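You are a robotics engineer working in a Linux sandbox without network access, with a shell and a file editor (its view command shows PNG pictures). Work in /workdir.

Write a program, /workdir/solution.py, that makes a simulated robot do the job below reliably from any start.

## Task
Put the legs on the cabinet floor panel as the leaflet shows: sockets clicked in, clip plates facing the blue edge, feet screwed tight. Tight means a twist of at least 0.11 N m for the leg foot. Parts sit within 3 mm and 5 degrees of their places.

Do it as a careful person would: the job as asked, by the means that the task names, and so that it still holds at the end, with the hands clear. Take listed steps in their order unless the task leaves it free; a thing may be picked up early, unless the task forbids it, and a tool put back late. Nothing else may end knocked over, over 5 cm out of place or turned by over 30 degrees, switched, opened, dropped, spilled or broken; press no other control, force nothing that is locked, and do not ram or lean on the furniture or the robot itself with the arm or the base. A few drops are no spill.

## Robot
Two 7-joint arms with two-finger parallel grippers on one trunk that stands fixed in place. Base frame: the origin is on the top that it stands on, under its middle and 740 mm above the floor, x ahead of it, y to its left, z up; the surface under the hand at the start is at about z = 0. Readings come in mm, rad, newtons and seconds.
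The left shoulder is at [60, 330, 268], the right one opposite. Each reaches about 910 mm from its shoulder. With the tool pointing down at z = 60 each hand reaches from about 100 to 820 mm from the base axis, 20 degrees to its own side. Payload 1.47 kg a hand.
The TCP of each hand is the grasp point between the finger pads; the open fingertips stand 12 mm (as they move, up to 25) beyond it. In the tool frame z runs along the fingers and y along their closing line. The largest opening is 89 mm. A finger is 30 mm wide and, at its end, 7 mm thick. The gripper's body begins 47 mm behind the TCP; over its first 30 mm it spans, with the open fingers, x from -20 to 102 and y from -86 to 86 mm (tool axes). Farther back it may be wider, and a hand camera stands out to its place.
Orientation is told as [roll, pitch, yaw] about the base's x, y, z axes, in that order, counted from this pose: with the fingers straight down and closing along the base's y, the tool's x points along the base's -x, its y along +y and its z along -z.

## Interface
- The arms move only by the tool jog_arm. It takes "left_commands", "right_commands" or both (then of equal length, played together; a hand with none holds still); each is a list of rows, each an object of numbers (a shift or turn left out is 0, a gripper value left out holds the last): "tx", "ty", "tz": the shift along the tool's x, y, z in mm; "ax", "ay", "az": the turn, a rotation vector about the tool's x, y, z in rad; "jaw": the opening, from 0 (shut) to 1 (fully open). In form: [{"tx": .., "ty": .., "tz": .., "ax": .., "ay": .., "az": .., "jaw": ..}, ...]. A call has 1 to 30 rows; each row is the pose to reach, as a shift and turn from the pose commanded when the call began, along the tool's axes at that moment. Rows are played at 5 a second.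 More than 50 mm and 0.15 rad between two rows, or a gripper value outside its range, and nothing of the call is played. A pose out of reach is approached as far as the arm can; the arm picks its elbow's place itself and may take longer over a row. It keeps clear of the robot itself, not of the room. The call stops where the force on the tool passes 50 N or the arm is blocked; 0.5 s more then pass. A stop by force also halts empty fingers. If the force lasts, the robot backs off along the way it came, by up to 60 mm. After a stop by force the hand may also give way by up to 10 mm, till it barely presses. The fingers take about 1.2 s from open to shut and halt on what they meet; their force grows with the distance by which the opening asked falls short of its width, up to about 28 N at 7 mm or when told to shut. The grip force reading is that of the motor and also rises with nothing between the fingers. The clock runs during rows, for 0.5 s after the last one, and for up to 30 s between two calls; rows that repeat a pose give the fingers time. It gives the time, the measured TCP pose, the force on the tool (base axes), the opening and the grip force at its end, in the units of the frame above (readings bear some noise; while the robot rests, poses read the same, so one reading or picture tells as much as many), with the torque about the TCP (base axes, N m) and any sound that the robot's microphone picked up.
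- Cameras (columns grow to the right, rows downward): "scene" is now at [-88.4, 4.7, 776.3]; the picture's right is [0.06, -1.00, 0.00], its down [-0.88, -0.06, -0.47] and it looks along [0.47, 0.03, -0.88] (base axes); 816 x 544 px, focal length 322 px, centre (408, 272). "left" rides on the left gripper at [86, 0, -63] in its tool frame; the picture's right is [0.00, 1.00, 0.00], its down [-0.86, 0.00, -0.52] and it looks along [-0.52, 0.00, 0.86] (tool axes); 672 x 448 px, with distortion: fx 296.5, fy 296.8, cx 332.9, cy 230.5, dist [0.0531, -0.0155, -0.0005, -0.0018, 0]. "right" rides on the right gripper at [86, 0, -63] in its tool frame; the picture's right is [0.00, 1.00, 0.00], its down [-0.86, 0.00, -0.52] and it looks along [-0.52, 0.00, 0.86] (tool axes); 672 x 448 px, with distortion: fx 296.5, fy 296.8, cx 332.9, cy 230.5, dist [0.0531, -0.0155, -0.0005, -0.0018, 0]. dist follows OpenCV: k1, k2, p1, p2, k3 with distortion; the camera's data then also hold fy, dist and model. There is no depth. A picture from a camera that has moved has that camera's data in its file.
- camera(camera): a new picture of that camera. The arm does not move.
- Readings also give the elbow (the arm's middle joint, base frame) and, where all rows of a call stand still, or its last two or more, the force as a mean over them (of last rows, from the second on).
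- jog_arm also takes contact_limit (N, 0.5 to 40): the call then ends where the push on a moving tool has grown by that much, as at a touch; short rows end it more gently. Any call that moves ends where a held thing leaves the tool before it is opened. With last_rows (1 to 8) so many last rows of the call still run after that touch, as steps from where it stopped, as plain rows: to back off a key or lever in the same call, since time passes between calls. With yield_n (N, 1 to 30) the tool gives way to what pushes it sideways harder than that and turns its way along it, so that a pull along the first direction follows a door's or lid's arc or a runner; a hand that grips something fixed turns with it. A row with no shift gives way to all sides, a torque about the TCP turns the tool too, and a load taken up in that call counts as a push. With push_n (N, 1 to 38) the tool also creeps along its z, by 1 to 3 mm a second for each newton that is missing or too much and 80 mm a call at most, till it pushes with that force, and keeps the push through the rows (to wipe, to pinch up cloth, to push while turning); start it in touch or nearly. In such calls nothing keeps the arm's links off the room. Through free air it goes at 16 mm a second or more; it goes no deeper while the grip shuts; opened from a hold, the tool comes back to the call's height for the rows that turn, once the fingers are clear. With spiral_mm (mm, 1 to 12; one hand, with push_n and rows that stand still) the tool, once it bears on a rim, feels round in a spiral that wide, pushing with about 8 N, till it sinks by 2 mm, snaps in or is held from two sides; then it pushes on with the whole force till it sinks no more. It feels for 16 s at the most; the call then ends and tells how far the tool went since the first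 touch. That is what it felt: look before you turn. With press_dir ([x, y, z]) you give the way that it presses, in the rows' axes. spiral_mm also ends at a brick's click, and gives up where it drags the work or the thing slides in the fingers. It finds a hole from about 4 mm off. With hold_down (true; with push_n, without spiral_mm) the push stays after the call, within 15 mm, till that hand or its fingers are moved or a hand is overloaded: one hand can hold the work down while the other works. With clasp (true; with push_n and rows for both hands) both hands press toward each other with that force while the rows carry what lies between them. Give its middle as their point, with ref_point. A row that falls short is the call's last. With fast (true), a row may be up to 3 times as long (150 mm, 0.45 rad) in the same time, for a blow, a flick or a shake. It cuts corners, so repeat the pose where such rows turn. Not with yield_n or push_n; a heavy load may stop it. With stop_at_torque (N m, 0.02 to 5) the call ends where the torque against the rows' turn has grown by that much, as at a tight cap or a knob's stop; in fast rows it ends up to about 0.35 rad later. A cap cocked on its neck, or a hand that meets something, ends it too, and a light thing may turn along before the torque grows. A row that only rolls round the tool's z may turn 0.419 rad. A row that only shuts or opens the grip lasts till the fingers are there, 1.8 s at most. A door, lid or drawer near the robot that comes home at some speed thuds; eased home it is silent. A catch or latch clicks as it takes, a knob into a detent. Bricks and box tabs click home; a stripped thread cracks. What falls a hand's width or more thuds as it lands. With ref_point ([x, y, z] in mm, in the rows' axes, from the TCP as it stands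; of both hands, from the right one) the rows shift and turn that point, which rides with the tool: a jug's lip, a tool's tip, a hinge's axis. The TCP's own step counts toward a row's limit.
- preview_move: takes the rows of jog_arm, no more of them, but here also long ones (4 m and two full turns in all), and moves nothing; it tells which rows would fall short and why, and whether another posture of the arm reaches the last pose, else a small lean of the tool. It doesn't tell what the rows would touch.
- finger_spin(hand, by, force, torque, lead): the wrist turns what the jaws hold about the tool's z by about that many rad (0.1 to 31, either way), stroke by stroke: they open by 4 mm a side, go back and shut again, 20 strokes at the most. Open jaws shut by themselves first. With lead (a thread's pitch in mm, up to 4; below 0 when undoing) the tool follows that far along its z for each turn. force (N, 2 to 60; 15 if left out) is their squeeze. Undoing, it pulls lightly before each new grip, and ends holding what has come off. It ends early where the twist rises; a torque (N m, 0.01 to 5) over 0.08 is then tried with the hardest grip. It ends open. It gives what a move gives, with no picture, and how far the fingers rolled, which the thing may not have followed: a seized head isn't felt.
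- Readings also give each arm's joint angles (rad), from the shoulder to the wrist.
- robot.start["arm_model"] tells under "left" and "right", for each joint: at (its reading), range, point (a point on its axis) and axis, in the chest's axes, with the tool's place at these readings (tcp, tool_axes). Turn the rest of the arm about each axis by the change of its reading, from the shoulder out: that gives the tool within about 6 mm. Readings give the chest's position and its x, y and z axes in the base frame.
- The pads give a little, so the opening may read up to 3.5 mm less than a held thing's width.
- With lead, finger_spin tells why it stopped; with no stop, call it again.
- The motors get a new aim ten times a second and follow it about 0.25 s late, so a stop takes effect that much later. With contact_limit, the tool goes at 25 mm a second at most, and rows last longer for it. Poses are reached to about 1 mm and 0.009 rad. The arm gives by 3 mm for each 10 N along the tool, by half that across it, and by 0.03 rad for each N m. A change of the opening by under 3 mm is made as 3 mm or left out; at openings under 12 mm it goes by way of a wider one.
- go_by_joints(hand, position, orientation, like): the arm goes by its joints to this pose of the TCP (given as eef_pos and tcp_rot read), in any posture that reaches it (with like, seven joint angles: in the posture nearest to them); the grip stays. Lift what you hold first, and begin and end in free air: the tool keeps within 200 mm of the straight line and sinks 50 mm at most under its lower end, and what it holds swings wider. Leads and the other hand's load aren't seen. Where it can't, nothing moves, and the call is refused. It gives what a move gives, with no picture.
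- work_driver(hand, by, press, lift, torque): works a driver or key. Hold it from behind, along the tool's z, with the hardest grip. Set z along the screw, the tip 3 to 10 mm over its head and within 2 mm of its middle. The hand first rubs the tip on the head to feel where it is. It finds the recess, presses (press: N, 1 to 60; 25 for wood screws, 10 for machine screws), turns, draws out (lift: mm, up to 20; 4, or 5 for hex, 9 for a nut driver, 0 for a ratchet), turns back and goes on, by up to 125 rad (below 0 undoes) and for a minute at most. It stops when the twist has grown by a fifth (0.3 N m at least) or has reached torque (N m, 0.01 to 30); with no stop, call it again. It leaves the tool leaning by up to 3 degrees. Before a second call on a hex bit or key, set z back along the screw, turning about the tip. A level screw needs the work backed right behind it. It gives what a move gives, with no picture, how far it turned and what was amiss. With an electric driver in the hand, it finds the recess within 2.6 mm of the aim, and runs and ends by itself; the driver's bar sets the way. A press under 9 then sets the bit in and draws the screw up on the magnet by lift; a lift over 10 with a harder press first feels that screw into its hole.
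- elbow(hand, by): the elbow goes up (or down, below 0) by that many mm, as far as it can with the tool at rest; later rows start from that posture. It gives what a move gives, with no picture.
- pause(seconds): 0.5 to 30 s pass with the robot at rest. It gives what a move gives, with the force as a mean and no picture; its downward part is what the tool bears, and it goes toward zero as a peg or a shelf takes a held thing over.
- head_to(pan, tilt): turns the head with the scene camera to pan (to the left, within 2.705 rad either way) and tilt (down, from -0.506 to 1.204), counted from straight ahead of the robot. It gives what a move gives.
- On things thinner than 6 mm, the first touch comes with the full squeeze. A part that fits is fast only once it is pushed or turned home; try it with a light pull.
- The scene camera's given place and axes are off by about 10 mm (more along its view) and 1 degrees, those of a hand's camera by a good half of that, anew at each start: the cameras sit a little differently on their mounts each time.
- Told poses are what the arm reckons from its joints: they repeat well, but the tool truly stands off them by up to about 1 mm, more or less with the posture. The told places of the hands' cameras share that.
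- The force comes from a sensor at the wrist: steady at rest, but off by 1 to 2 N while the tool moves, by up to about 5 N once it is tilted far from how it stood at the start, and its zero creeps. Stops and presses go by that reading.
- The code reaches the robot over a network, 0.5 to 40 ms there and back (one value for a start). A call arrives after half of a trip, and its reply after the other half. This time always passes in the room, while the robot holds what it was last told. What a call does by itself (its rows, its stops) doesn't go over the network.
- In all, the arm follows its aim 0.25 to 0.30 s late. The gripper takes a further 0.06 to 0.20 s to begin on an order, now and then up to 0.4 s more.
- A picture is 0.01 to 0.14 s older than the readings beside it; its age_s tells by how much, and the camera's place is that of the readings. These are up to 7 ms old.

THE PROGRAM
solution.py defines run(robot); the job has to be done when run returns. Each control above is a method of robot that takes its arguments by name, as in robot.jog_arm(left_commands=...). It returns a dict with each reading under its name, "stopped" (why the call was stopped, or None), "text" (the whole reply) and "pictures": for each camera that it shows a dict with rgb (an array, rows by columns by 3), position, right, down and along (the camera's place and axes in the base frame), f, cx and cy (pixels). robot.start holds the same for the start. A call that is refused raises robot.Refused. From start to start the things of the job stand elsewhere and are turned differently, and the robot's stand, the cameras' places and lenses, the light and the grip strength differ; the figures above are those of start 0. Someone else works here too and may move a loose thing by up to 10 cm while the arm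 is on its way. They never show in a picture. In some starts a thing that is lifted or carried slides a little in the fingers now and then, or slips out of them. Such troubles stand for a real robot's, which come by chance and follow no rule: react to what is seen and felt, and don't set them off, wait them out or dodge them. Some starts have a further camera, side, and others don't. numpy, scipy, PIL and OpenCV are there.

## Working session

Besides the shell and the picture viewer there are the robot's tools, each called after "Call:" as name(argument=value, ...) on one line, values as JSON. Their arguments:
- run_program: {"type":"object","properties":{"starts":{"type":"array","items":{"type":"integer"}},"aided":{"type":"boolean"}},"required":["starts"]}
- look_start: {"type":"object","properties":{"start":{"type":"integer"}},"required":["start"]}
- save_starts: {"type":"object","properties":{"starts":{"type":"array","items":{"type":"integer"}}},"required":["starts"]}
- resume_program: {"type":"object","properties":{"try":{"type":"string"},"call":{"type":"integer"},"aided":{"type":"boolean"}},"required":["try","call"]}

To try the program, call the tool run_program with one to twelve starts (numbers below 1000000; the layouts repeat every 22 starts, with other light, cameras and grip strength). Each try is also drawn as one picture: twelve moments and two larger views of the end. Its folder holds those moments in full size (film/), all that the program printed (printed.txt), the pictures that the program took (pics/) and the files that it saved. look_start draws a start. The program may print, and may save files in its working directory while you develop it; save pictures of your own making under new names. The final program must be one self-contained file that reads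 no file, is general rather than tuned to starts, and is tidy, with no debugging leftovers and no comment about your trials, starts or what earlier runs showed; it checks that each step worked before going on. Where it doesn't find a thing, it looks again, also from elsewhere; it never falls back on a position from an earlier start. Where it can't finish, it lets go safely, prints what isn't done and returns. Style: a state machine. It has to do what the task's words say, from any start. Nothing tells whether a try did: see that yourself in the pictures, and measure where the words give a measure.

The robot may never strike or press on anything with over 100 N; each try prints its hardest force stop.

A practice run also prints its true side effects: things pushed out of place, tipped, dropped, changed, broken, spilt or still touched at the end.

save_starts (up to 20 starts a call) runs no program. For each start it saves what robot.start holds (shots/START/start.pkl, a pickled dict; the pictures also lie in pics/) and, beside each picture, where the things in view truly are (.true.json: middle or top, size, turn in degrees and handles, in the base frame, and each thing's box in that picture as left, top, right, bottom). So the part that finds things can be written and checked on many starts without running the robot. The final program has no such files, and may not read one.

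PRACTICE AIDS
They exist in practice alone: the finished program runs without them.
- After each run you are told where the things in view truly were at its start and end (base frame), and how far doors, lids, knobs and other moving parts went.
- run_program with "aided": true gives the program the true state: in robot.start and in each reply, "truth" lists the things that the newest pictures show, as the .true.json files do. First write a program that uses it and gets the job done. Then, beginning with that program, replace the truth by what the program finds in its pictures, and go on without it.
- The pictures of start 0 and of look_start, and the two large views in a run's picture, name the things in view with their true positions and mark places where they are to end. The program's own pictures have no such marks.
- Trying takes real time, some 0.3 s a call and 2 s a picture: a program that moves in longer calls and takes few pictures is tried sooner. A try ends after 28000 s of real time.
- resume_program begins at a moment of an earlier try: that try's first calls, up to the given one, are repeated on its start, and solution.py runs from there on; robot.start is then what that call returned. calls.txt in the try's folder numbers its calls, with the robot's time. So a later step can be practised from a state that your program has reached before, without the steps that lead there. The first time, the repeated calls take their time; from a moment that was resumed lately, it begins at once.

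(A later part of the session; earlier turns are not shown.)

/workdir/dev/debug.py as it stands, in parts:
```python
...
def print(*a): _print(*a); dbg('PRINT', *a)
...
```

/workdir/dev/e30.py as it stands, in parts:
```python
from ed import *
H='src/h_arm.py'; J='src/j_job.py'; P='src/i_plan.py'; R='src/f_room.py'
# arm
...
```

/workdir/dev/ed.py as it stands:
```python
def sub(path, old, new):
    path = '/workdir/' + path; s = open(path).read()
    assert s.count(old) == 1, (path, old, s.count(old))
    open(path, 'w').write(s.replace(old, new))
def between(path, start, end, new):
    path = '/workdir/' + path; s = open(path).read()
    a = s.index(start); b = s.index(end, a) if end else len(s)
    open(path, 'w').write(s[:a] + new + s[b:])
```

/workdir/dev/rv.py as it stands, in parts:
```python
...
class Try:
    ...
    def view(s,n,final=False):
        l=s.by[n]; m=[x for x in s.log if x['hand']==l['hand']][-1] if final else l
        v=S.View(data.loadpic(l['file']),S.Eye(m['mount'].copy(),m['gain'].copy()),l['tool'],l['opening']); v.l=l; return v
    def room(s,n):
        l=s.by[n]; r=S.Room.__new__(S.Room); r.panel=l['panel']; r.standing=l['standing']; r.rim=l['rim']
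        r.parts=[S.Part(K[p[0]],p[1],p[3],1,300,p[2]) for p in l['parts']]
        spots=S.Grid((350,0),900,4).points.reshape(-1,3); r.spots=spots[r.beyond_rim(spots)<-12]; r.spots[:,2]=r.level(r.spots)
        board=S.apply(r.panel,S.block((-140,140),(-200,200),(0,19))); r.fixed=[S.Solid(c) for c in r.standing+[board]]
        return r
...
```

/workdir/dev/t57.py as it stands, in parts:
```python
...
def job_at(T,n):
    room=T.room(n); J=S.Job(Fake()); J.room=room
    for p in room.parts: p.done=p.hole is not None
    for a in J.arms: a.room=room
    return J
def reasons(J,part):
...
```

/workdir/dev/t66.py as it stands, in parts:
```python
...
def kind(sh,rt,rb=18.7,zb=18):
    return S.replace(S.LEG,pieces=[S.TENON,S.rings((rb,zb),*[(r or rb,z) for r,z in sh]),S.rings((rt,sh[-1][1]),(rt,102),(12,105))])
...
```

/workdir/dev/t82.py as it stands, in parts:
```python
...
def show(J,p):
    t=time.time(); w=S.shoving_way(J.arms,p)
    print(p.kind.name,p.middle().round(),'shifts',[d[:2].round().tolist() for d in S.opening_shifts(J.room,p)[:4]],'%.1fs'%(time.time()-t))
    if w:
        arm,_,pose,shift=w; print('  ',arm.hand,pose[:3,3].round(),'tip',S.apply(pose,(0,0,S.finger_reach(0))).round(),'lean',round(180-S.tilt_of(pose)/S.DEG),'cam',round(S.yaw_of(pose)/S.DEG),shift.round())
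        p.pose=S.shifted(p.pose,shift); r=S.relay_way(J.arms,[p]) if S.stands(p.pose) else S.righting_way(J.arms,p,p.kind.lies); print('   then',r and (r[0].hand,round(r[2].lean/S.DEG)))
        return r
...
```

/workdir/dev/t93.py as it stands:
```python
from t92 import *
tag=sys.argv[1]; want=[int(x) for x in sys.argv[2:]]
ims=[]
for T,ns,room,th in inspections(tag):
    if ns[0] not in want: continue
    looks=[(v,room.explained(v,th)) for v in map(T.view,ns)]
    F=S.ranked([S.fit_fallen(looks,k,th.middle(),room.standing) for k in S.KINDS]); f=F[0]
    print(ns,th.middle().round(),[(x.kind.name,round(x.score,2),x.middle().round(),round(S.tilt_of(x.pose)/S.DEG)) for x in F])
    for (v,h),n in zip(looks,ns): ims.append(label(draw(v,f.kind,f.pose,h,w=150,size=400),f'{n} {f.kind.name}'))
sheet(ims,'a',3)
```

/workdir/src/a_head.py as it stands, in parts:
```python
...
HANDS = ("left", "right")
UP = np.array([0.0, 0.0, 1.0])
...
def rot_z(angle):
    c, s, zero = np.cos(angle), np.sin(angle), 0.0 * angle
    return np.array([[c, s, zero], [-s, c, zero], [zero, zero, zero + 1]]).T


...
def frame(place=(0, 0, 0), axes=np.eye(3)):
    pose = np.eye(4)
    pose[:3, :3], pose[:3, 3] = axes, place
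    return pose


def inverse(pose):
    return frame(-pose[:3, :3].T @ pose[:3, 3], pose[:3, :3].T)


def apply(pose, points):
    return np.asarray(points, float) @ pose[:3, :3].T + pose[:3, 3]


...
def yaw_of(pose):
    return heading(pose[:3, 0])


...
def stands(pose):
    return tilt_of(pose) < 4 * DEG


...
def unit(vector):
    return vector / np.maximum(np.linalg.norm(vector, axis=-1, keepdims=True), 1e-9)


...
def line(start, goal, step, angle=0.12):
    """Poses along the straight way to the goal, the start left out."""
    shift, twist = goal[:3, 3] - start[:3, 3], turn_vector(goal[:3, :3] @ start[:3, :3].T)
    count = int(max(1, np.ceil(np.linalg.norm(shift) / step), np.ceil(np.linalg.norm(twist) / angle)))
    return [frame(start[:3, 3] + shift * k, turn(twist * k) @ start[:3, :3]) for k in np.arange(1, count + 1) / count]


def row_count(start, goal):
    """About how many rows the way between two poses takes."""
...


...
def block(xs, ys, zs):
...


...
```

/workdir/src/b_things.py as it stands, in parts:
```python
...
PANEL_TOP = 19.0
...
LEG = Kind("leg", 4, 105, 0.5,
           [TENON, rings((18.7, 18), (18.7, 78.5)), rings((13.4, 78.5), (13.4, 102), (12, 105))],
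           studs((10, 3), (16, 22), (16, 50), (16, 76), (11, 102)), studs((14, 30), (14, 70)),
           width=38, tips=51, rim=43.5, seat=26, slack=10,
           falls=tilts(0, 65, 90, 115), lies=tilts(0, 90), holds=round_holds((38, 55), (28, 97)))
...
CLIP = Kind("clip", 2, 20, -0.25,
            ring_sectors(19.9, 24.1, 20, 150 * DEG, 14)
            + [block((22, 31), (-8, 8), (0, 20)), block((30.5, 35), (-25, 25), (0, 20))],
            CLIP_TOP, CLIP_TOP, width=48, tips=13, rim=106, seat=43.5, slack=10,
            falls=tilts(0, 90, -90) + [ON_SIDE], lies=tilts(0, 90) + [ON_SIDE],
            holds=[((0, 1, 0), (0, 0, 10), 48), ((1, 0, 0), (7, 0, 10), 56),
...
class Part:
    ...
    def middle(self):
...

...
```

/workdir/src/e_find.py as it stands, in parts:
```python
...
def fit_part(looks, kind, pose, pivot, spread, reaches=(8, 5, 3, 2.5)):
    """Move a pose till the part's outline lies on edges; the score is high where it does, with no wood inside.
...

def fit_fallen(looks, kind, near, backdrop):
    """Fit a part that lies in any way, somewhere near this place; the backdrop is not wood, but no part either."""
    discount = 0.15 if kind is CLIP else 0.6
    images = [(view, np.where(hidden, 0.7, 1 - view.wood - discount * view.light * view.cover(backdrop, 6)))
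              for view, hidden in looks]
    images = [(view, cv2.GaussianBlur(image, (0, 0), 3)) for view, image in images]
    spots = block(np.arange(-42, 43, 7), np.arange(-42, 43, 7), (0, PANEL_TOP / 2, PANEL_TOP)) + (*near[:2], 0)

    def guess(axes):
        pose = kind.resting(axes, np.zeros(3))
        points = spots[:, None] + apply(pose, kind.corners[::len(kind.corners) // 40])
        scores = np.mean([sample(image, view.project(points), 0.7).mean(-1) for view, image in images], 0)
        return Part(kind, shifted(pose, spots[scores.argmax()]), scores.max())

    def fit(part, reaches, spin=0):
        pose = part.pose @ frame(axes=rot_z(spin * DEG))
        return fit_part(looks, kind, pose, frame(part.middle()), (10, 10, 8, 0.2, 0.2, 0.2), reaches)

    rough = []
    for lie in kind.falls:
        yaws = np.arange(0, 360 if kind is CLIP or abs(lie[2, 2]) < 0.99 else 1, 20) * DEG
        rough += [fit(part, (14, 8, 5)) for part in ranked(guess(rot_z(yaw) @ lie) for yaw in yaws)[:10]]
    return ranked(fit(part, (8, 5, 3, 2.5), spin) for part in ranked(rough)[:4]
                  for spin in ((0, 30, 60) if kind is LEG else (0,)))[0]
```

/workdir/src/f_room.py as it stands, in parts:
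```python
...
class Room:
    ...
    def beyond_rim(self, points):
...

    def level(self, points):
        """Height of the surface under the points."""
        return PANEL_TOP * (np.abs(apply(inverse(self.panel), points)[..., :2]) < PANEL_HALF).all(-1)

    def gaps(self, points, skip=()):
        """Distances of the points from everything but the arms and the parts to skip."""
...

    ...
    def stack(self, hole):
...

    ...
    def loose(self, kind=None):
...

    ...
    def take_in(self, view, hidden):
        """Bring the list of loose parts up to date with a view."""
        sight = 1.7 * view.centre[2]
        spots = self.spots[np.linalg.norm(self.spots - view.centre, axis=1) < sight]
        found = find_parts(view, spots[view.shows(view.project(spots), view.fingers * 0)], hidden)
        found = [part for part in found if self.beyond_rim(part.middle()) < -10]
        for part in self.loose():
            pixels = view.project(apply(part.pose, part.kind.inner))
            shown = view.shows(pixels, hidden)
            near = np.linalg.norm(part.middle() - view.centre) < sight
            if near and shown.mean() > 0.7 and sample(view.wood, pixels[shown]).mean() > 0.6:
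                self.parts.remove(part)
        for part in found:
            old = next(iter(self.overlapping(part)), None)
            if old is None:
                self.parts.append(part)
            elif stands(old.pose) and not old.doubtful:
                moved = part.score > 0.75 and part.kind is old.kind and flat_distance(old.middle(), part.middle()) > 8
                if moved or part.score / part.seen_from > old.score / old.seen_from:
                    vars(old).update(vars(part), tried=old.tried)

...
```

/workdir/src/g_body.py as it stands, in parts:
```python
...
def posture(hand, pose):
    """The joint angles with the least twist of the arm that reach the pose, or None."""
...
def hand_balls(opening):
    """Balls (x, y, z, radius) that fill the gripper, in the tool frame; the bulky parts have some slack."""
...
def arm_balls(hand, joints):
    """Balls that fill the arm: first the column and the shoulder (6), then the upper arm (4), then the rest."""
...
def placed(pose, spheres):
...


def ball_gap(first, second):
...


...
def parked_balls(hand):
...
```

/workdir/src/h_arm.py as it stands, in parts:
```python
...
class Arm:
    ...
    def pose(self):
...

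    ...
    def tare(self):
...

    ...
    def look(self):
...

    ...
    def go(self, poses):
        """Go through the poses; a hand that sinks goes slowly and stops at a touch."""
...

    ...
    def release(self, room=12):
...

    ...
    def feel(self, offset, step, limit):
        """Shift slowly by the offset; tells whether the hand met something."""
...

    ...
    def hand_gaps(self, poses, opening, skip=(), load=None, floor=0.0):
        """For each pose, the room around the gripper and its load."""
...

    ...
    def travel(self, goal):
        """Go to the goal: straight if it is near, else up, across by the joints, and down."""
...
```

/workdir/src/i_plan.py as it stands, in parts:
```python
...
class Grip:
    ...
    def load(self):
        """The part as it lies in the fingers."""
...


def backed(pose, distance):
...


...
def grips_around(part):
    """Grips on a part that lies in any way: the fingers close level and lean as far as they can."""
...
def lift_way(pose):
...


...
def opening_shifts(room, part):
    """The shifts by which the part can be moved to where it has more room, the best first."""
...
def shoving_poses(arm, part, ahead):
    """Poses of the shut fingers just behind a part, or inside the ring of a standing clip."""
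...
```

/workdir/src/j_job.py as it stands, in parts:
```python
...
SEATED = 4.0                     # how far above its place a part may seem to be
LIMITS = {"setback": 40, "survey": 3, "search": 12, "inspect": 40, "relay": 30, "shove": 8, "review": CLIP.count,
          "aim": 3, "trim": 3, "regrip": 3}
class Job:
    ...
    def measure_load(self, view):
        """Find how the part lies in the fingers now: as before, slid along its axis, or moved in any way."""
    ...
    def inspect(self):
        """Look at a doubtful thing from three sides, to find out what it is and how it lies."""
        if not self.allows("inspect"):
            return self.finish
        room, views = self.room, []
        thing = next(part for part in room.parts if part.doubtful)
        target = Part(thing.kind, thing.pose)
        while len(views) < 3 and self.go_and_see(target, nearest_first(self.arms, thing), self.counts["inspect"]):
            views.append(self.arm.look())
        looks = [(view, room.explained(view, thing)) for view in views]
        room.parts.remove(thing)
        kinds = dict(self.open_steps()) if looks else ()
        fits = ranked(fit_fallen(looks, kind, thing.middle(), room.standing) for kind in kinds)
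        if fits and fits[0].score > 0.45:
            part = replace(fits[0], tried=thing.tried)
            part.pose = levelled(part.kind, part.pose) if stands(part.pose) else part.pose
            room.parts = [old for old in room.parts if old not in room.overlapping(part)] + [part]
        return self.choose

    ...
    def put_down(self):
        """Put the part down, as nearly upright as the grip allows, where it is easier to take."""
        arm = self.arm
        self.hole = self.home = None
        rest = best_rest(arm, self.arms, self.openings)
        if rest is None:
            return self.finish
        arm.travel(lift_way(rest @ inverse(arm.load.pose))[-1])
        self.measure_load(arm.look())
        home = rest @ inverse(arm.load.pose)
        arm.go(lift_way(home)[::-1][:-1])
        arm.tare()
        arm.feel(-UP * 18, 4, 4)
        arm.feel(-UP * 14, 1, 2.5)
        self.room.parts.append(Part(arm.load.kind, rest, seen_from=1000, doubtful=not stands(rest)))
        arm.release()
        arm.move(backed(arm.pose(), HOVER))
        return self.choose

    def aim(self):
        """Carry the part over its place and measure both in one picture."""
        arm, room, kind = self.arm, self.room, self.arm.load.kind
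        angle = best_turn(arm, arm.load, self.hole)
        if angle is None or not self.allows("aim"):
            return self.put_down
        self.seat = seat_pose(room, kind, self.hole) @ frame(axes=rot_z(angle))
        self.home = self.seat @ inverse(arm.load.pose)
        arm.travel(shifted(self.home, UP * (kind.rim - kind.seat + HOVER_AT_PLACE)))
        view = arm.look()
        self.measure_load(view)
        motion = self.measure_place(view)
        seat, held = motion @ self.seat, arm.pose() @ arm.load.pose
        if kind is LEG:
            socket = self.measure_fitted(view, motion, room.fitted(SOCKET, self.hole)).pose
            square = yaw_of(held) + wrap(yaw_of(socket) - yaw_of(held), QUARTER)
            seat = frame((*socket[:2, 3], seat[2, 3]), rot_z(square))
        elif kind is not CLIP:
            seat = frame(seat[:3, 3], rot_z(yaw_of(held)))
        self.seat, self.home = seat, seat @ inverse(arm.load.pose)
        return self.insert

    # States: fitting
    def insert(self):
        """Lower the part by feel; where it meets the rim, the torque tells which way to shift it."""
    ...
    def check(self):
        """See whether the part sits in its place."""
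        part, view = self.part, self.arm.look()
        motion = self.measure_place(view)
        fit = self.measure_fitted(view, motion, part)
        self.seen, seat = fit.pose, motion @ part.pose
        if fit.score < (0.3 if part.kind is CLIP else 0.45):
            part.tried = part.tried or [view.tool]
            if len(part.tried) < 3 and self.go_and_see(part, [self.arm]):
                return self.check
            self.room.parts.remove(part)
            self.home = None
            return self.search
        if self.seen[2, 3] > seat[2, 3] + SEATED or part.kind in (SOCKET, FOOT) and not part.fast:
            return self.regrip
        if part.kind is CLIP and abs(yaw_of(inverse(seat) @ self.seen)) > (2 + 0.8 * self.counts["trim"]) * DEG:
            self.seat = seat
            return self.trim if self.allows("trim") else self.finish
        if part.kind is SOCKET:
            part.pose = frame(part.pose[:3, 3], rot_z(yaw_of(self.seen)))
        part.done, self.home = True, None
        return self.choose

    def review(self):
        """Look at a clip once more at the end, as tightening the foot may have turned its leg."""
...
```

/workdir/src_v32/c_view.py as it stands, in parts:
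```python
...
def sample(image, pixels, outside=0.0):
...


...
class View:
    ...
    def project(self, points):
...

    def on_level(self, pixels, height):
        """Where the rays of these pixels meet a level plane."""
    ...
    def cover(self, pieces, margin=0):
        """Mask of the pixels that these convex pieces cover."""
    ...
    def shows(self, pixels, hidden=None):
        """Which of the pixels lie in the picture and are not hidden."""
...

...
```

View /workdir/view/a.png

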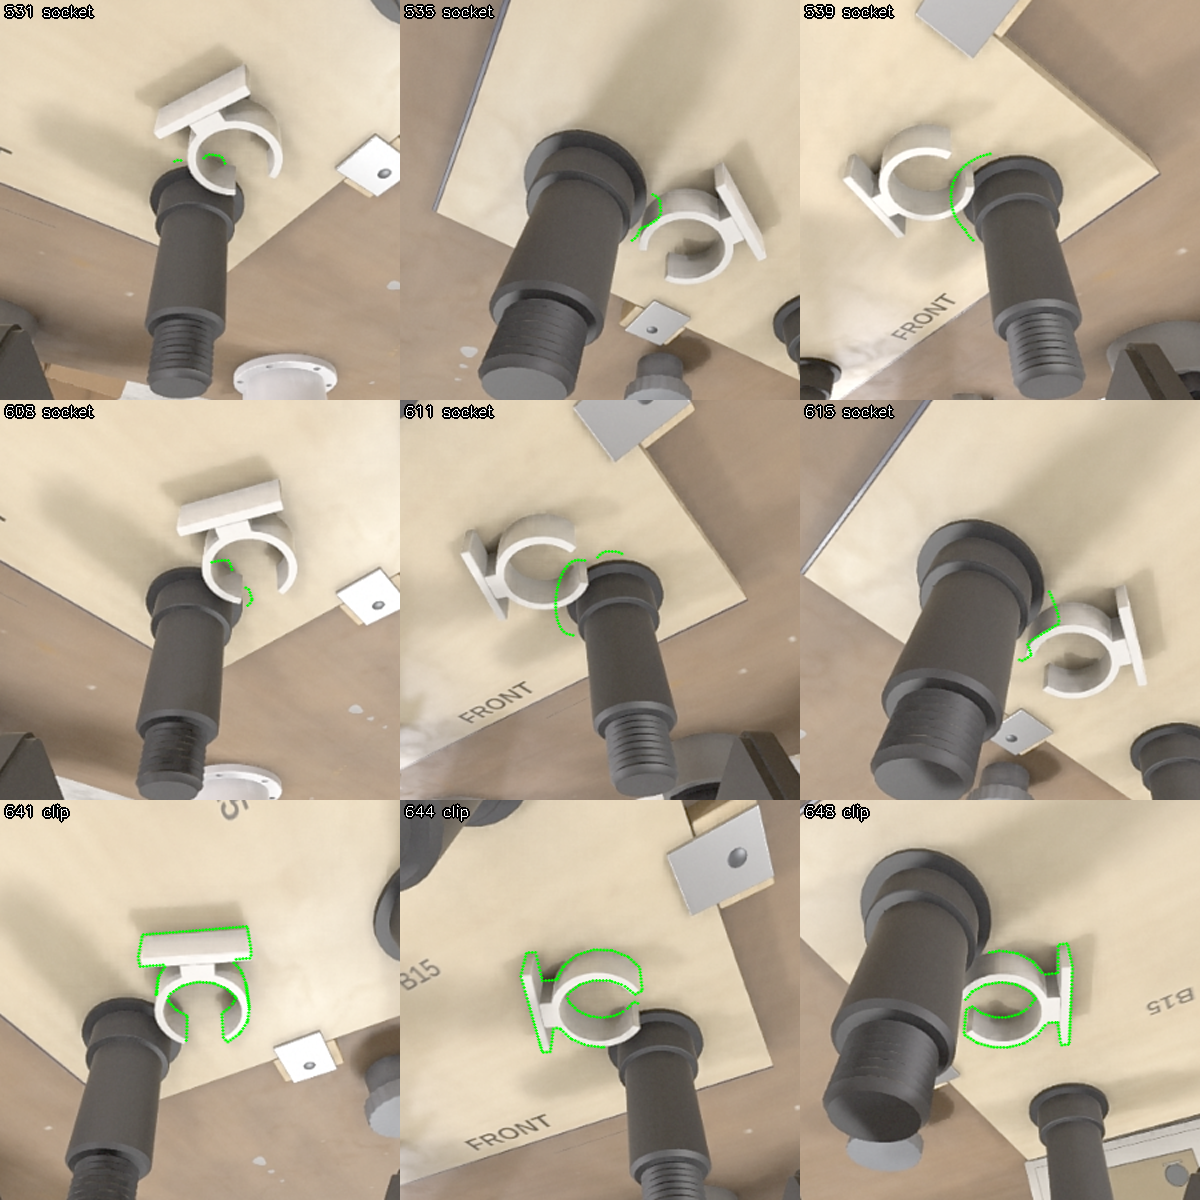

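```bash
cd /workdir; cp -r src src_v38; python3 - <<'EOF'
import sys; sys.path.insert(0,'dev')
from ed import *
between('src/e_find.py','def fit_fallen','    def guess(axes):','''def fit_fallen(looks, kind, thing, room):
    """Fit a part that lies in any way, somewhere near this thing."""
    def evidence(view, hidden):
        beside = room.beside_table(view)
        pale_backdrop = view.light * (view.cover(room.standing, 6) | beside)
        image = 1 - view.wood - (0.15 if kind is CLIP else 0.6) * pale_backdrop - 0.2 * beside
        return cv2.GaussianBlur(np.where(hidden, 0.7, image), (0, 0), 3)

    images = [(view, evidence(view, hidden)) for view, hidden in looks]
    spots = block(np.arange(-42, 43, 7), np.arange(-42, 43, 7), (0, PANEL_TOP / 2, PANEL_TOP))
    spots += thing.middle() * (1, 1, 0)
    for part in room.parts:
        spots = spots[(part.hole is None) | (part.gaps(spots + UP * 12) > 10)]

''')
sub('src/e_find.py','''        return fit_part(looks, kind, pose, frame(part.middle()), (10, 10, 8, 0.2, 0.2, 0.2), reaches)

    rough = []
''','''        part = fit_part(looks, kind, pose, frame(part.middle()), (10, 10, 8, 0.2, 0.2, 0.2), reaches)
        return replace(part, score=part.score * (room.beyond_rim(part.middle()) < 8))

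    rough = [fit(thing, (8, 5))] if thing.kind is kind else []
''')
sub('src/f_room.py','''    def level(self, points):''','''    def beside_table(self, view):
        """Mask of the pixels that look past the table."""
        rows, columns = view.bright.shape
        pixels = np.dstack(np.meshgrid(np.arange(1.5, columns, 4), np.arange(1.5, rows, 4)))
        return cv2.resize((self.beyond_rim(view.on_level(pixels, 0)) > 0).astype(np.uint8), (columns, rows))

    def level(self, points):''')
sub('src/j_job.py','fit_fallen(looks, kind, thing.middle(), room.standing)','fit_fallen(looks, kind, thing, room)')
sub('dev/t92.py','th.middle(),room.standing','th,room')
sub('dev/t93.py','th.middle(),room.standing','th,room')
EOF
sed -n '/^def fit_fallen/,$p' src/e_find.py; cat dev/ed.py; cd dev; python3 t93.py 038_start173 531 608 641;  python3 t93.py 038_start157 344 401 569
```

```text
def fit_fallen(looks, kind, thing, room):
    """Fit a part that lies in any way, somewhere near this thing."""
    def evidence(view, hidden):
        beside = room.beside_table(view)
        pale_backdrop = view.light * (view.cover(room.standing, 6) | beside)
        image = 1 - view.wood - (0.15 if kind is CLIP else 0.6) * pale_backdrop - 0.2 * beside
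        return cv2.GaussianBlur(np.where(hidden, 0.7, image), (0, 0), 3)

    images = [(view, evidence(view, hidden)) for view, hidden in looks]
    spots = block(np.arange(-42, 43, 7), np.arange(-42, 43, 7), (0, PANEL_TOP / 2, PANEL_TOP))
    spots += thing.middle() * (1, 1, 0)
    for part in room.parts:
        spots = spots[(part.hole is None) | (part.gaps(spots + UP * 12) > 10)]

    def guess(axes):
        pose = kind.resting(axes, np.zeros(3))
        points = spots[:, None] + apply(pose, kind.corners[::len(kind.corners) // 40])
        scores = np.mean([sample(image, view.project(points), 0.7).mean(-1) for view, image in images], 0)
        return Part(kind, shifted(pose, spots[scores.argmax()]), scores.max())

    def fit(part, reaches, spin=0):
        pose = part.pose @ frame(axes=rot_z(spin * DEG))
        part = fit_part(looks, kind, pose, frame(part.middle()), (10, 10, 8, 0.2, 0.2, 0.2), reaches)
        return replace(part, score=part.score * (room.beyond_rim(part.middle()) < 8))

    rough = [fit(thing, (8, 5))] if thing.kind is kind else []
    for lie in kind.falls:
        yaws = np.arange(0, 360 if kind is CLIP or abs(lie[2, 2]) < 0.99 else 1, 20) * DEG
        rough += [fit(part, (14, 8, 5)) for part in ranked(guess(rot_z(yaw) @ lie) for yaw in yaws)[:10]]
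    return ranked(fit(part, (8, 5, 3, 2.5), spin) for part in ranked(rough)[:4]
                  for spin in ((0, 30, 60) if kind is LEG else (0,)))[0]


def sub(path, old, new):
    path = '/workdir/' + path; s = open(path).read()
    assert s.count(old) == 1, (path, old, s.count(old))
    open(path, 'w').write(s.replace(old, new))
def between(path, start, end, new):
    path = '/workdir/' + path; s = open(path).read()
    a = s.index(start); b = s.index(end, a) if end else len(s)
    open(path, 'w').write(s[:a] + new + s[b:])
[531, 535, 539] [326. -61.  29.] [('clip', np.float64(0.63), array([326., -62.,  30.]), 1), ('socket', np.float64(0.22), array([324., -57.,  29.]), 35), ('leg', np.float64(0.19), array([301., -68.,  30.]), 98), ('foot', np.float64(0.17), array([319., -48.,  40.]), 172)]
[608, 611, 615] [327. -61.  29.] [('clip', np.float64(0.6), array([326., -61.,  30.]), 1), ('socket', np.float64(0.2), array([329., -54.,  24.]), 91), ('leg', np.float64(0.16), array([308., -57.,  27.]), 80), ('foot', np.float64(0.16), array([321., -62.,  31.]), 52)]
[641, 644, 648] [327. -61.  29.] [('clip', np.float64(0.57), array([326., -61.,  30.]), 1), ('leg', np.float64(0.22), array([304., -66.,  28.]), 104), ('socket', np.float64(0.2), array([328., -55.,  25.]), 98), ('foot', np.float64(0.2), array([327., -59.,  29.]), 150)]
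[344, 349] [687. 342.  18.] [('leg', np.float64(0.48), array([693., 341.,  20.]), 88), ('socket', np.float64(0.28), array([690., 331.,  15.]), 44), ('clip', np.float64(0.21), array([649., 300.,  18.]), 95), ('foot', np.float64(0.17), array([683., 319.,   7.]), 127)]
[401, 405] [688. 341.  18.] [('leg', np.float64(0.53), array([694., 342.,  20.]), 90), ('socket', np.float64(0.29), array([700., 341.,  15.]), 43), ('clip', np.float64(0.26), array([633., 310.,  37.]), 108), ('foot', np.float64(0.15), array([683., 316.,  10.]), 140)]
[569, 574] [686. 341.  18.] [('leg', np.float64(0.45), array([693., 341.,  19.]), 89), ('socket', np.float64(0.28), array([681., 323.,  12.]), 43), ('clip', np.float64(0.17), array([687., 324.,  24.]), 87), ('foot', np.float64(0.17), array([689., 335.,  35.]), 83)]
```

```bash
cd /workdir; python3 - <<'EOF'
import sys; sys.path.insert(0,'dev')
from ed import *
sub('src/f_room.py','''        for part in self.loose():
            pixels = view.project(apply(part.pose, part.kind.inner))
            shown = view.shows(pixels, hidden)
            near = np.linalg.norm(part.middle() - view.centre) < sight
            if near and shown.mean() > 0.7 and sample(view.wood, pixels[shown]).mean() > 0.6:
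''','''        for part in self.loose():
            pixels = view.project(apply(part.pose, part.kind.inner))
            shown = view.shows(pixels, hidden)
            plain = stands(part.pose) and np.linalg.norm(part.middle() - view.centre) < sight and shown.mean() > 0.7
            if plain and sample(view.wood, pixels[shown]).mean() > 0.6:
''')
sub('src/j_job.py','''        if fits and fits[0].score > 0.45:
''','''        # Less is asked with each search that has led nowhere.
        if fits and fits[0].score > np.clip(0.51 - 0.07 * self.counts["search"], 0.23, 0.44):
''')
sub('src/j_job.py','''        arm.travel(lift_way(rest @ inverse(arm.load.pose))[-1])
        self.measure_load(arm.look())
        home = rest @ inverse(arm.load.pose)
        arm.go(lift_way(home)[::-1][:-1])
        arm.tare()
        arm.feel(-UP * 18, 4, 4)
        arm.feel(-UP * 14, 1, 2.5)
        self.room.parts.append(Part(arm.load.kind, rest, seen_from=1000, doubtful=not stands(rest)))
        arm.release()
''','''        planned = arm.load.pose
        arm.travel(lift_way(rest @ inverse(planned))[-1])
        self.measure_load(arm.look())
        rest = rest @ frame(axes=rot_z(yaw_of(inverse(planned) @ arm.load.pose)))
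        laid = Part(arm.load.kind, rest, seen_from=1000, doubtful=True)
        self.room.parts.append(laid)
        arm.go(lift_way(rest @ inverse(arm.load.pose))[::-1][:-1])
        arm.tare()
        arm.feel(-UP * 18, 4, 4)
        arm.feel(-UP * 14, 1, 2.5)
        arm.release()
        laid.doubtful = not stands(rest)
''')
sub('src/j_job.py','''        part.done, self.home = True, None
        return self.choose
''','''        part.done, self.home = True, None
        self.counts["search"] = self.counts["inspect"] = 0
        return self.choose
''')
sub('src/j_job.py','"search": 12, "inspect": 40','"search": 8, "inspect": 30')
EOF
cat dev/t82.py; cat dev/t57.py
for d in runs/037* runs/038*; do awk '/^== /{s=$2} s=="aim" && / go_ /{gsub(/\[/,"");gsub(/\]/,""); print int($7/20)*20}' $d/debug.txt; done | sort -n | uniq -c; grep -m3 " go_ " runs/037_start133/debug.txt
```

```text
from t57 import *
import time
def show(J,p):
    t=time.time(); w=S.shoving_way(J.arms,p)
    print(p.kind.name,p.middle().round(),'shifts',[d[:2].round().tolist() for d in S.opening_shifts(J.room,p)[:4]],'%.1fs'%(time.time()-t))
    if w:
        arm,_,pose,shift=w; print('  ',arm.hand,pose[:3,3].round(),'tip',S.apply(pose,(0,0,S.finger_reach(0))).round(),'lean',round(180-S.tilt_of(pose)/S.DEG),'cam',round(S.yaw_of(pose)/S.DEG),shift.round())
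        p.pose=S.shifted(p.pose,shift); r=S.relay_way(J.arms,[p]) if S.stands(p.pose) else S.righting_way(J.arms,p,p.kind.lies); print('   then',r and (r[0].hand,round(r[2].lean/S.DEG)))
        return r
if __name__=="__main__":
 for tag,n in [('033_start121',None),('033_start116',None),('033_start117',341),('029_start19',None),('029_start33',None),('032_start20',None)]:
     T=Try(tag); J=job_at(T,n or T.log[-1]['n']); print(tag)
     for p in J.room.loose():
         if not S.stands(p.pose) or p.kind is S.CLIP and tag[:3]=='033':
             r=S.relay_way(J.arms,[p]); print(' now',r and (r[0].hand,round(r[2].lean/S.DEG),r[2].width))
             for k in range(3):
                 if show(J,p): break
 from rv import *
from t14 import Fake
from collections import Counter
def job_at(T,n):
    room=T.room(n); J=S.Job(Fake()); J.room=room
    for p in room.parts: p.done=p.hole is not None
    for a in J.arms: a.room=room
    return J
def reasons(J,part):
    G=S.grips_around(part); print('grips',len(G))
    for arm in J.arms:
        c=Counter()
        for g in G:
            g=S.replace(g,opening=g.width+7); pose=part.pose@g.pose
            if arm.hand_gaps([pose],g.opening,[part])[0]<=1.5: c['hand']+=1
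            elif S.posture(arm.hand,pose) is None: c['ik']+=1
            elif arm.gaps([pose]+S.line(pose,S.backed(pose,S.HOVER),20),g.opening,[part]).min()<=1.5: c['approach']+=1
            elif not S.grip_is_free(arm,part,g): c['lift']+=1
            elif not S.grip_is_reached(arm,part,g): c['route']+=1
            else: c['ok']+=1
        print(arm.hand,dict(c),'best hand gap',max(arm.hand_gaps([part.pose@g.pose for g in G],g.width+7,[part]).max() for g in G[:1]).round(1))
if __name__=='__main__':
    for tag in sys.argv[1:]:
        T=Try(tag); J=job_at(T,T.log[-1]['n'])
        for p in J.room.loose():
            if not S.stands(p.pose): print(tag,p.kind.name,p.middle().round()); reasons(J,p)
     21 160
    117 180
    105 200
     18 220
     72 240
      2 260
      1 280
      1 340
   2 t5 l go_  [294.0 465.1 350.2] [-0.1 0.0 -149.9] F[0.4 -0.3 0.4] T[0.05 0.06 0.00] op89.0  
   4 t10 r go_  [293.7 -464.8 349.9] [0.1 0.2 150.0] F[0.0 0.0 -0.1] T[0.01 0.00 -0.01] op89.0  
   5 t11 l go_  [330.7 519.1 400.0] [0.0 28.1 -144.9] F[1.1 0.1 -0.5] T[0.05 0.10 0.02] op89.0  
```

```bash
cd /workdir; python3 - <<'EOF'
import sys; sys.path.insert(0,'dev')
from ed import *
sub('src/j_job.py','''        rest = rest @ frame(axes=rot_z(yaw_of(inverse(planned) @ arm.load.pose)))
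''','''        if arm.load.kind is LEG:
            rest = rest @ frame(axes=rot_z(yaw_of(inverse(planned) @ arm.load.pose)))
''')
sub('src/j_job.py','''        self.seat, self.home = seat, seat @ inverse(arm.load.pose)
        return self.insert
''','''        planned, self.seat, self.home = self.home, seat, seat @ inverse(arm.load.pose)
        return self.insert if row_count(planned, self.home) < 2 else self.aim
''')
EOF
cd dev; cat > t94.py <<'EOF'
from t82 import *
for tag in sys.argv[1:]:
    T=Try(tag); J=job_at(T,T.log[-1]['n']); print(tag, J.room.panel[:3,3].round(), round(S.yaw_of(J.room.panel)/S.DEG))
    for p in J.room.loose():
        print(p.kind.name,p.middle().round(),'axis',p.pose[:3,2].round(2))
        if not S.stands(p.pose):
            reasons(J,p); show(J,p)
            for d in S.opening_shifts(J.room,p)[:12]: print(d.round(), len(S.shoving_poses(J.arms[0],p,S.unit(d))))
EOF
python3 t94.py 038_start154 029_start33; ls ../runs/038_start154/film
```

```text
038_start154 [360.  70.   0.] 0
foot [162. 393.  19.] axis [0. 0. 1.]
foot [451. 577.  19.] axis [0. 0. 1.]
clip [548. 404.  10.] axis [0. 0. 1.]
foot [ 235. -418.   19.] axis [0. 0. 1.]
clip [ 390. -294.   10.] axis [0. 0. 1.]
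foot [ 501. -389.   19.] axis [0. 0. 1.]
leg [ 116. -268.   19.] axis [ 0.86 -0.51  0.01]
grips 188
left {'hand': 175, 'ik': 3, 'approach': 10} best hand gap 10.5
right {'hand': 175, 'approach': 5, 'ik': 8} best hand gap 10.5
leg [ 116. -268.   19.] shifts [[57.0, 57.0], [69.0, 40.0], [40.0, 69.0], [21.0, 77.0]] 8.1s
[57. 57.  0.] 0
[69. 40.  0.] 0
[40. 69.  0.] 0
[21. 77.  0.] 0
[126.  34.   0.] 0
[ 0. 80.  0.] 0
[77. 21.  0.] 0
[130.  -0.   0.] 3
[-21.  77.   0.] 9
[  0. 130.   0.] 0
[113.  65.   0.] 0
[126. -34.   0.] 20
029_start33 [260. 169.   0.] 0
foot [ 73. 431.  19.] axis [0. 0. 1.]
clip [159. 394.  10.] axis [0. 0. 1.]
foot [ 411. -185.   19.] axis [0. 0. 1.]
foot [ 34. 230.  19.] axis [0. 0. 1.]
foot [143. -69.  19.] axis [0. 0. 1.]
clip [  47. -134.   10.] axis [0. 0. 1.]
leg [ 94. 179.  19.] axis [-0.05  1.    0.  ]
grips 190
left {'hand': 190} best hand gap -3.4
right {'hand': 190} best hand gap -3.4
leg [ 94. 179.  19.] shifts [[-0.0, -40.0], [-10.0, -39.0], [-0.0, -80.0]] 0.9s
[ -0. -40.   0.] 6
[-10. -39.   0.] 8
[ -0. -80.   0.] 6
00_0s.png
01_44s.png
02_90s.png
03_115s.png
04_164s.png
05_234s.png
06_338s.png
07_472s.png
08_650s.png
09_771s.png
10_904s.png
11_1047s.png
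```

View /workdir/runs/038_start154/film/11_1047s.png

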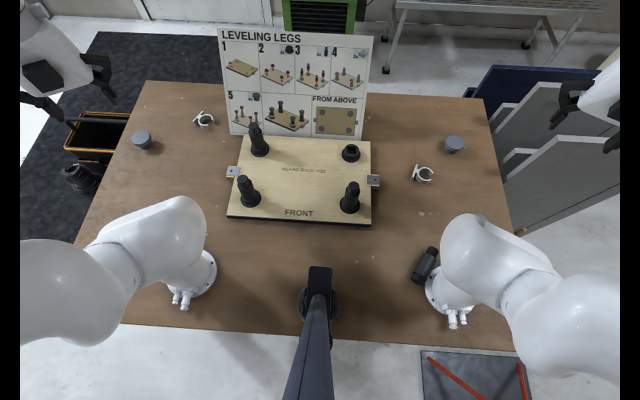

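```bash
cd /workdir/dev; python3 t93.py 038_start154 $(grep -A8 "^== inspect" ../runs/038_start154/debug.txt | grep " look$" | awk '{print $1}' | tr '\n' ' ') | cut -c1-200
```

```text
[159, 163, 168] [ 73. 151.  18.] [('socket', np.float64(0.96), array([ 72., 151.,  17.]), 1), ('foot', np.float64(0.53), array([ 70., 153.,  13.]), 39), ('clip', np.float64(0.21), array([ 71., 152.,  
[364, 369, 374] [ 136. -281.   52.] [('leg', np.float64(0.78), array([ 116., -268.,   19.]), 89), ('clip', np.float64(0.34), array([ 119., -262.,   49.]), 86), ('socket', np.float64(0.26), array([ 112
[566, 572, 576] [ 129. -396.   19.] [('clip', np.float64(0.22), array([  95., -357.,   25.]), 115), ('leg', np.float64(0.21), array([  88., -353.,   25.]), 113), ('socket', np.float64(0.2), array([  8
```

```bash
cd /workdir/dev; cat > t95.py <<'EOF'
from t82 import *
def parts_of_gap(arm,poses,opening,skip):
    P=[S.posture(arm.hand,p) for p in poses]
    if any(j is None for j in P): return 'ik'
    other=S.parked_balls(S.HANDS[1-S.HANDS.index(arm.hand)])
    A=np.stack([S.arm_balls(arm.hand,j) for j in P]); H=[S.placed(p,S.hand_balls(opening)) for p in poses]
    return dict(hand=arm.hand_gaps(poses,opening,skip).min().round(), other_col=min(S.ball_gap(np.vstack([h,a]),other[:5]) for a,h in zip(A,H)).round(),
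       other_sh=min(S.ball_gap(np.vstack([h,a]),other[5:6]) for a,h in zip(A,H)).round(), other_rest=min(S.ball_gap(np.vstack([h,a]),other[6:]) for a,h in zip(A,H)).round(),
       own=min(S.ball_gap(h,a[:10]) for a,h in zip(A,H)).round(), arm=(arm.room.gaps(A[:,9:,:3])-A[:,9:,3]).min().round())
if __name__=='__main__':
  T=Try(sys.argv[1]); J=job_at(T,T.log[-1]['n'])
  p=[p for p in J.room.loose() if not S.stands(p.pose)][0]
  for arm in J.arms:
    for g in S.grips_around(p):
        pose=p.pose@g.pose
        if arm.hand_gaps([pose],g.width+7,[p])[0]>1.5:
            r=parts_of_gap(arm,[pose]+S.line(pose,S.backed(pose,S.HOVER),20),g.width+7,[p])
            print(arm.hand,g.width,round(g.lean/S.DEG),pose[:3,3].round(),pose[:3,2].round(2),'cam',round(S.yaw_of(pose)/S.DEG),r if r=='ik' else {k:float(v) for k,v in r.items()})
EOF
python3 t95.py 038_start154
```

```text
left 28 -60 [ 165. -297.   35.] [-0.75  0.43 -0.5 ] cam 146 ik
left 28 -30 [ 168. -298.   32.] [-0.44  0.23 -0.87] cam 148 ik
left 28 -20 [ 166. -297.   34.] [-0.31  0.15 -0.94] cam 149 {'hand': 7.0, 'other_col': -6.0, 'other_sh': -30.0, 'other_rest': 28.0, 'own': 315.0, 'arm': 52.0}
left 28 -10 [ 163. -295.   36.] [-0.16  0.06 -0.98] cam 149 {'hand': 10.0, 'other_col': -6.0, 'other_sh': -46.0, 'other_rest': 15.0, 'own': 351.0, 'arm': 45.0}
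left 28 0 [ 161. -294.   38.] [-0.02 -0.03 -1.  ] cam 149 {'hand': 6.0, 'other_col': -17.0, 'other_sh': -56.0, 'other_rest': -7.0, 'own': 355.0, 'arm': 41.0}
left 28 0 [ 161. -294.   38.] [-0.02 -0.03 -1.  ] cam -31 {'hand': 6.0, 'other_col': -17.0, 'other_sh': -45.0, 'other_rest': -7.0, 'own': 355.0, 'arm': 41.0}
left 28 10 [ 163. -295.   36.] [-0.16  0.06 -0.98] cam -31 {'hand': 10.0, 'other_col': -3.0, 'other_sh': -26.0, 'other_rest': 15.0, 'own': 365.0, 'arm': 45.0}
left 28 20 [ 166. -297.   34.] [-0.31  0.15 -0.94] cam -31 {'hand': 7.0, 'other_col': 4.0, 'other_sh': 4.0, 'other_rest': 28.0, 'own': 349.0, 'arm': 52.0}
left 28 30 [ 168. -298.   32.] [-0.44  0.23 -0.87] cam -32 ik
left 28 -60 [ 164. -299.   34.] [-0.71  0.5  -0.49] cam 163 ik
left 28 10 [ 162. -298.   36.] [-0.08  0.21 -0.97] cam -29 ik
left 28 20 [ 164. -299.   34.] [-0.23  0.29 -0.93] cam -27 ik
left 28 30 [ 167. -300.   32.] [-0.37  0.36 -0.86] cam -26 ik
right 28 -60 [ 165. -297.   35.] [-0.75  0.43 -0.5 ] cam 146 {'hand': 10.0, 'other_col': 495.0, 'other_sh': 436.0, 'other_rest': 447.0, 'own': 4.0, 'arm': 35.0}
right 28 -30 [ 168. -298.   32.] [-0.44  0.23 -0.87] cam 148 {'hand': 4.0, 'other_col': 470.0, 'other_sh': 413.0, 'other_rest': 422.0, 'own': -1.0, 'arm': 35.0}
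right 28 -20 [ 166. -297.   34.] [-0.31  0.15 -0.94] cam 149 ik
right 28 -10 [ 163. -295.   36.] [-0.16  0.06 -0.98] cam 149 ik
right 28 0 [ 161. -294.   38.] [-0.02 -0.03 -1.  ] cam 149 ik
right 28 0 [ 161. -294.   38.] [-0.02 -0.03 -1.  ] cam -31 ik
right 28 10 [ 163. -295.   36.] [-0.16  0.06 -0.98] cam -31 ik
right 28 20 [ 166. -297.   34.] [-0.31  0.15 -0.94] cam -31 ik
right 28 30 [ 168. -298.   32.] [-0.44  0.23 -0.87] cam -32 {'hand': 4.0, 'other_col': 470.0, 'other_sh': 413.0, 'other_rest': 422.0, 'own': 8.0, 'arm': 35.0}
right 28 -60 [ 164. -299.   34.] [-0.71  0.5  -0.49] cam 163 ik
right 28 10 [ 162. -298.   36.] [-0.08  0.21 -0.97] cam -29 ik
right 28 20 [ 164. -299.   34.] [-0.23  0.29 -0.93] cam -27 ik
right 28 30 [ 167. -300.   32.] [-0.37  0.36 -0.86] cam -26 {'hand': 2.0, 'other_col': 470.0, 'other_sh': 413.0, 'other_rest': 410.0, 'own': 7.0, 'arm': 19.0}
```

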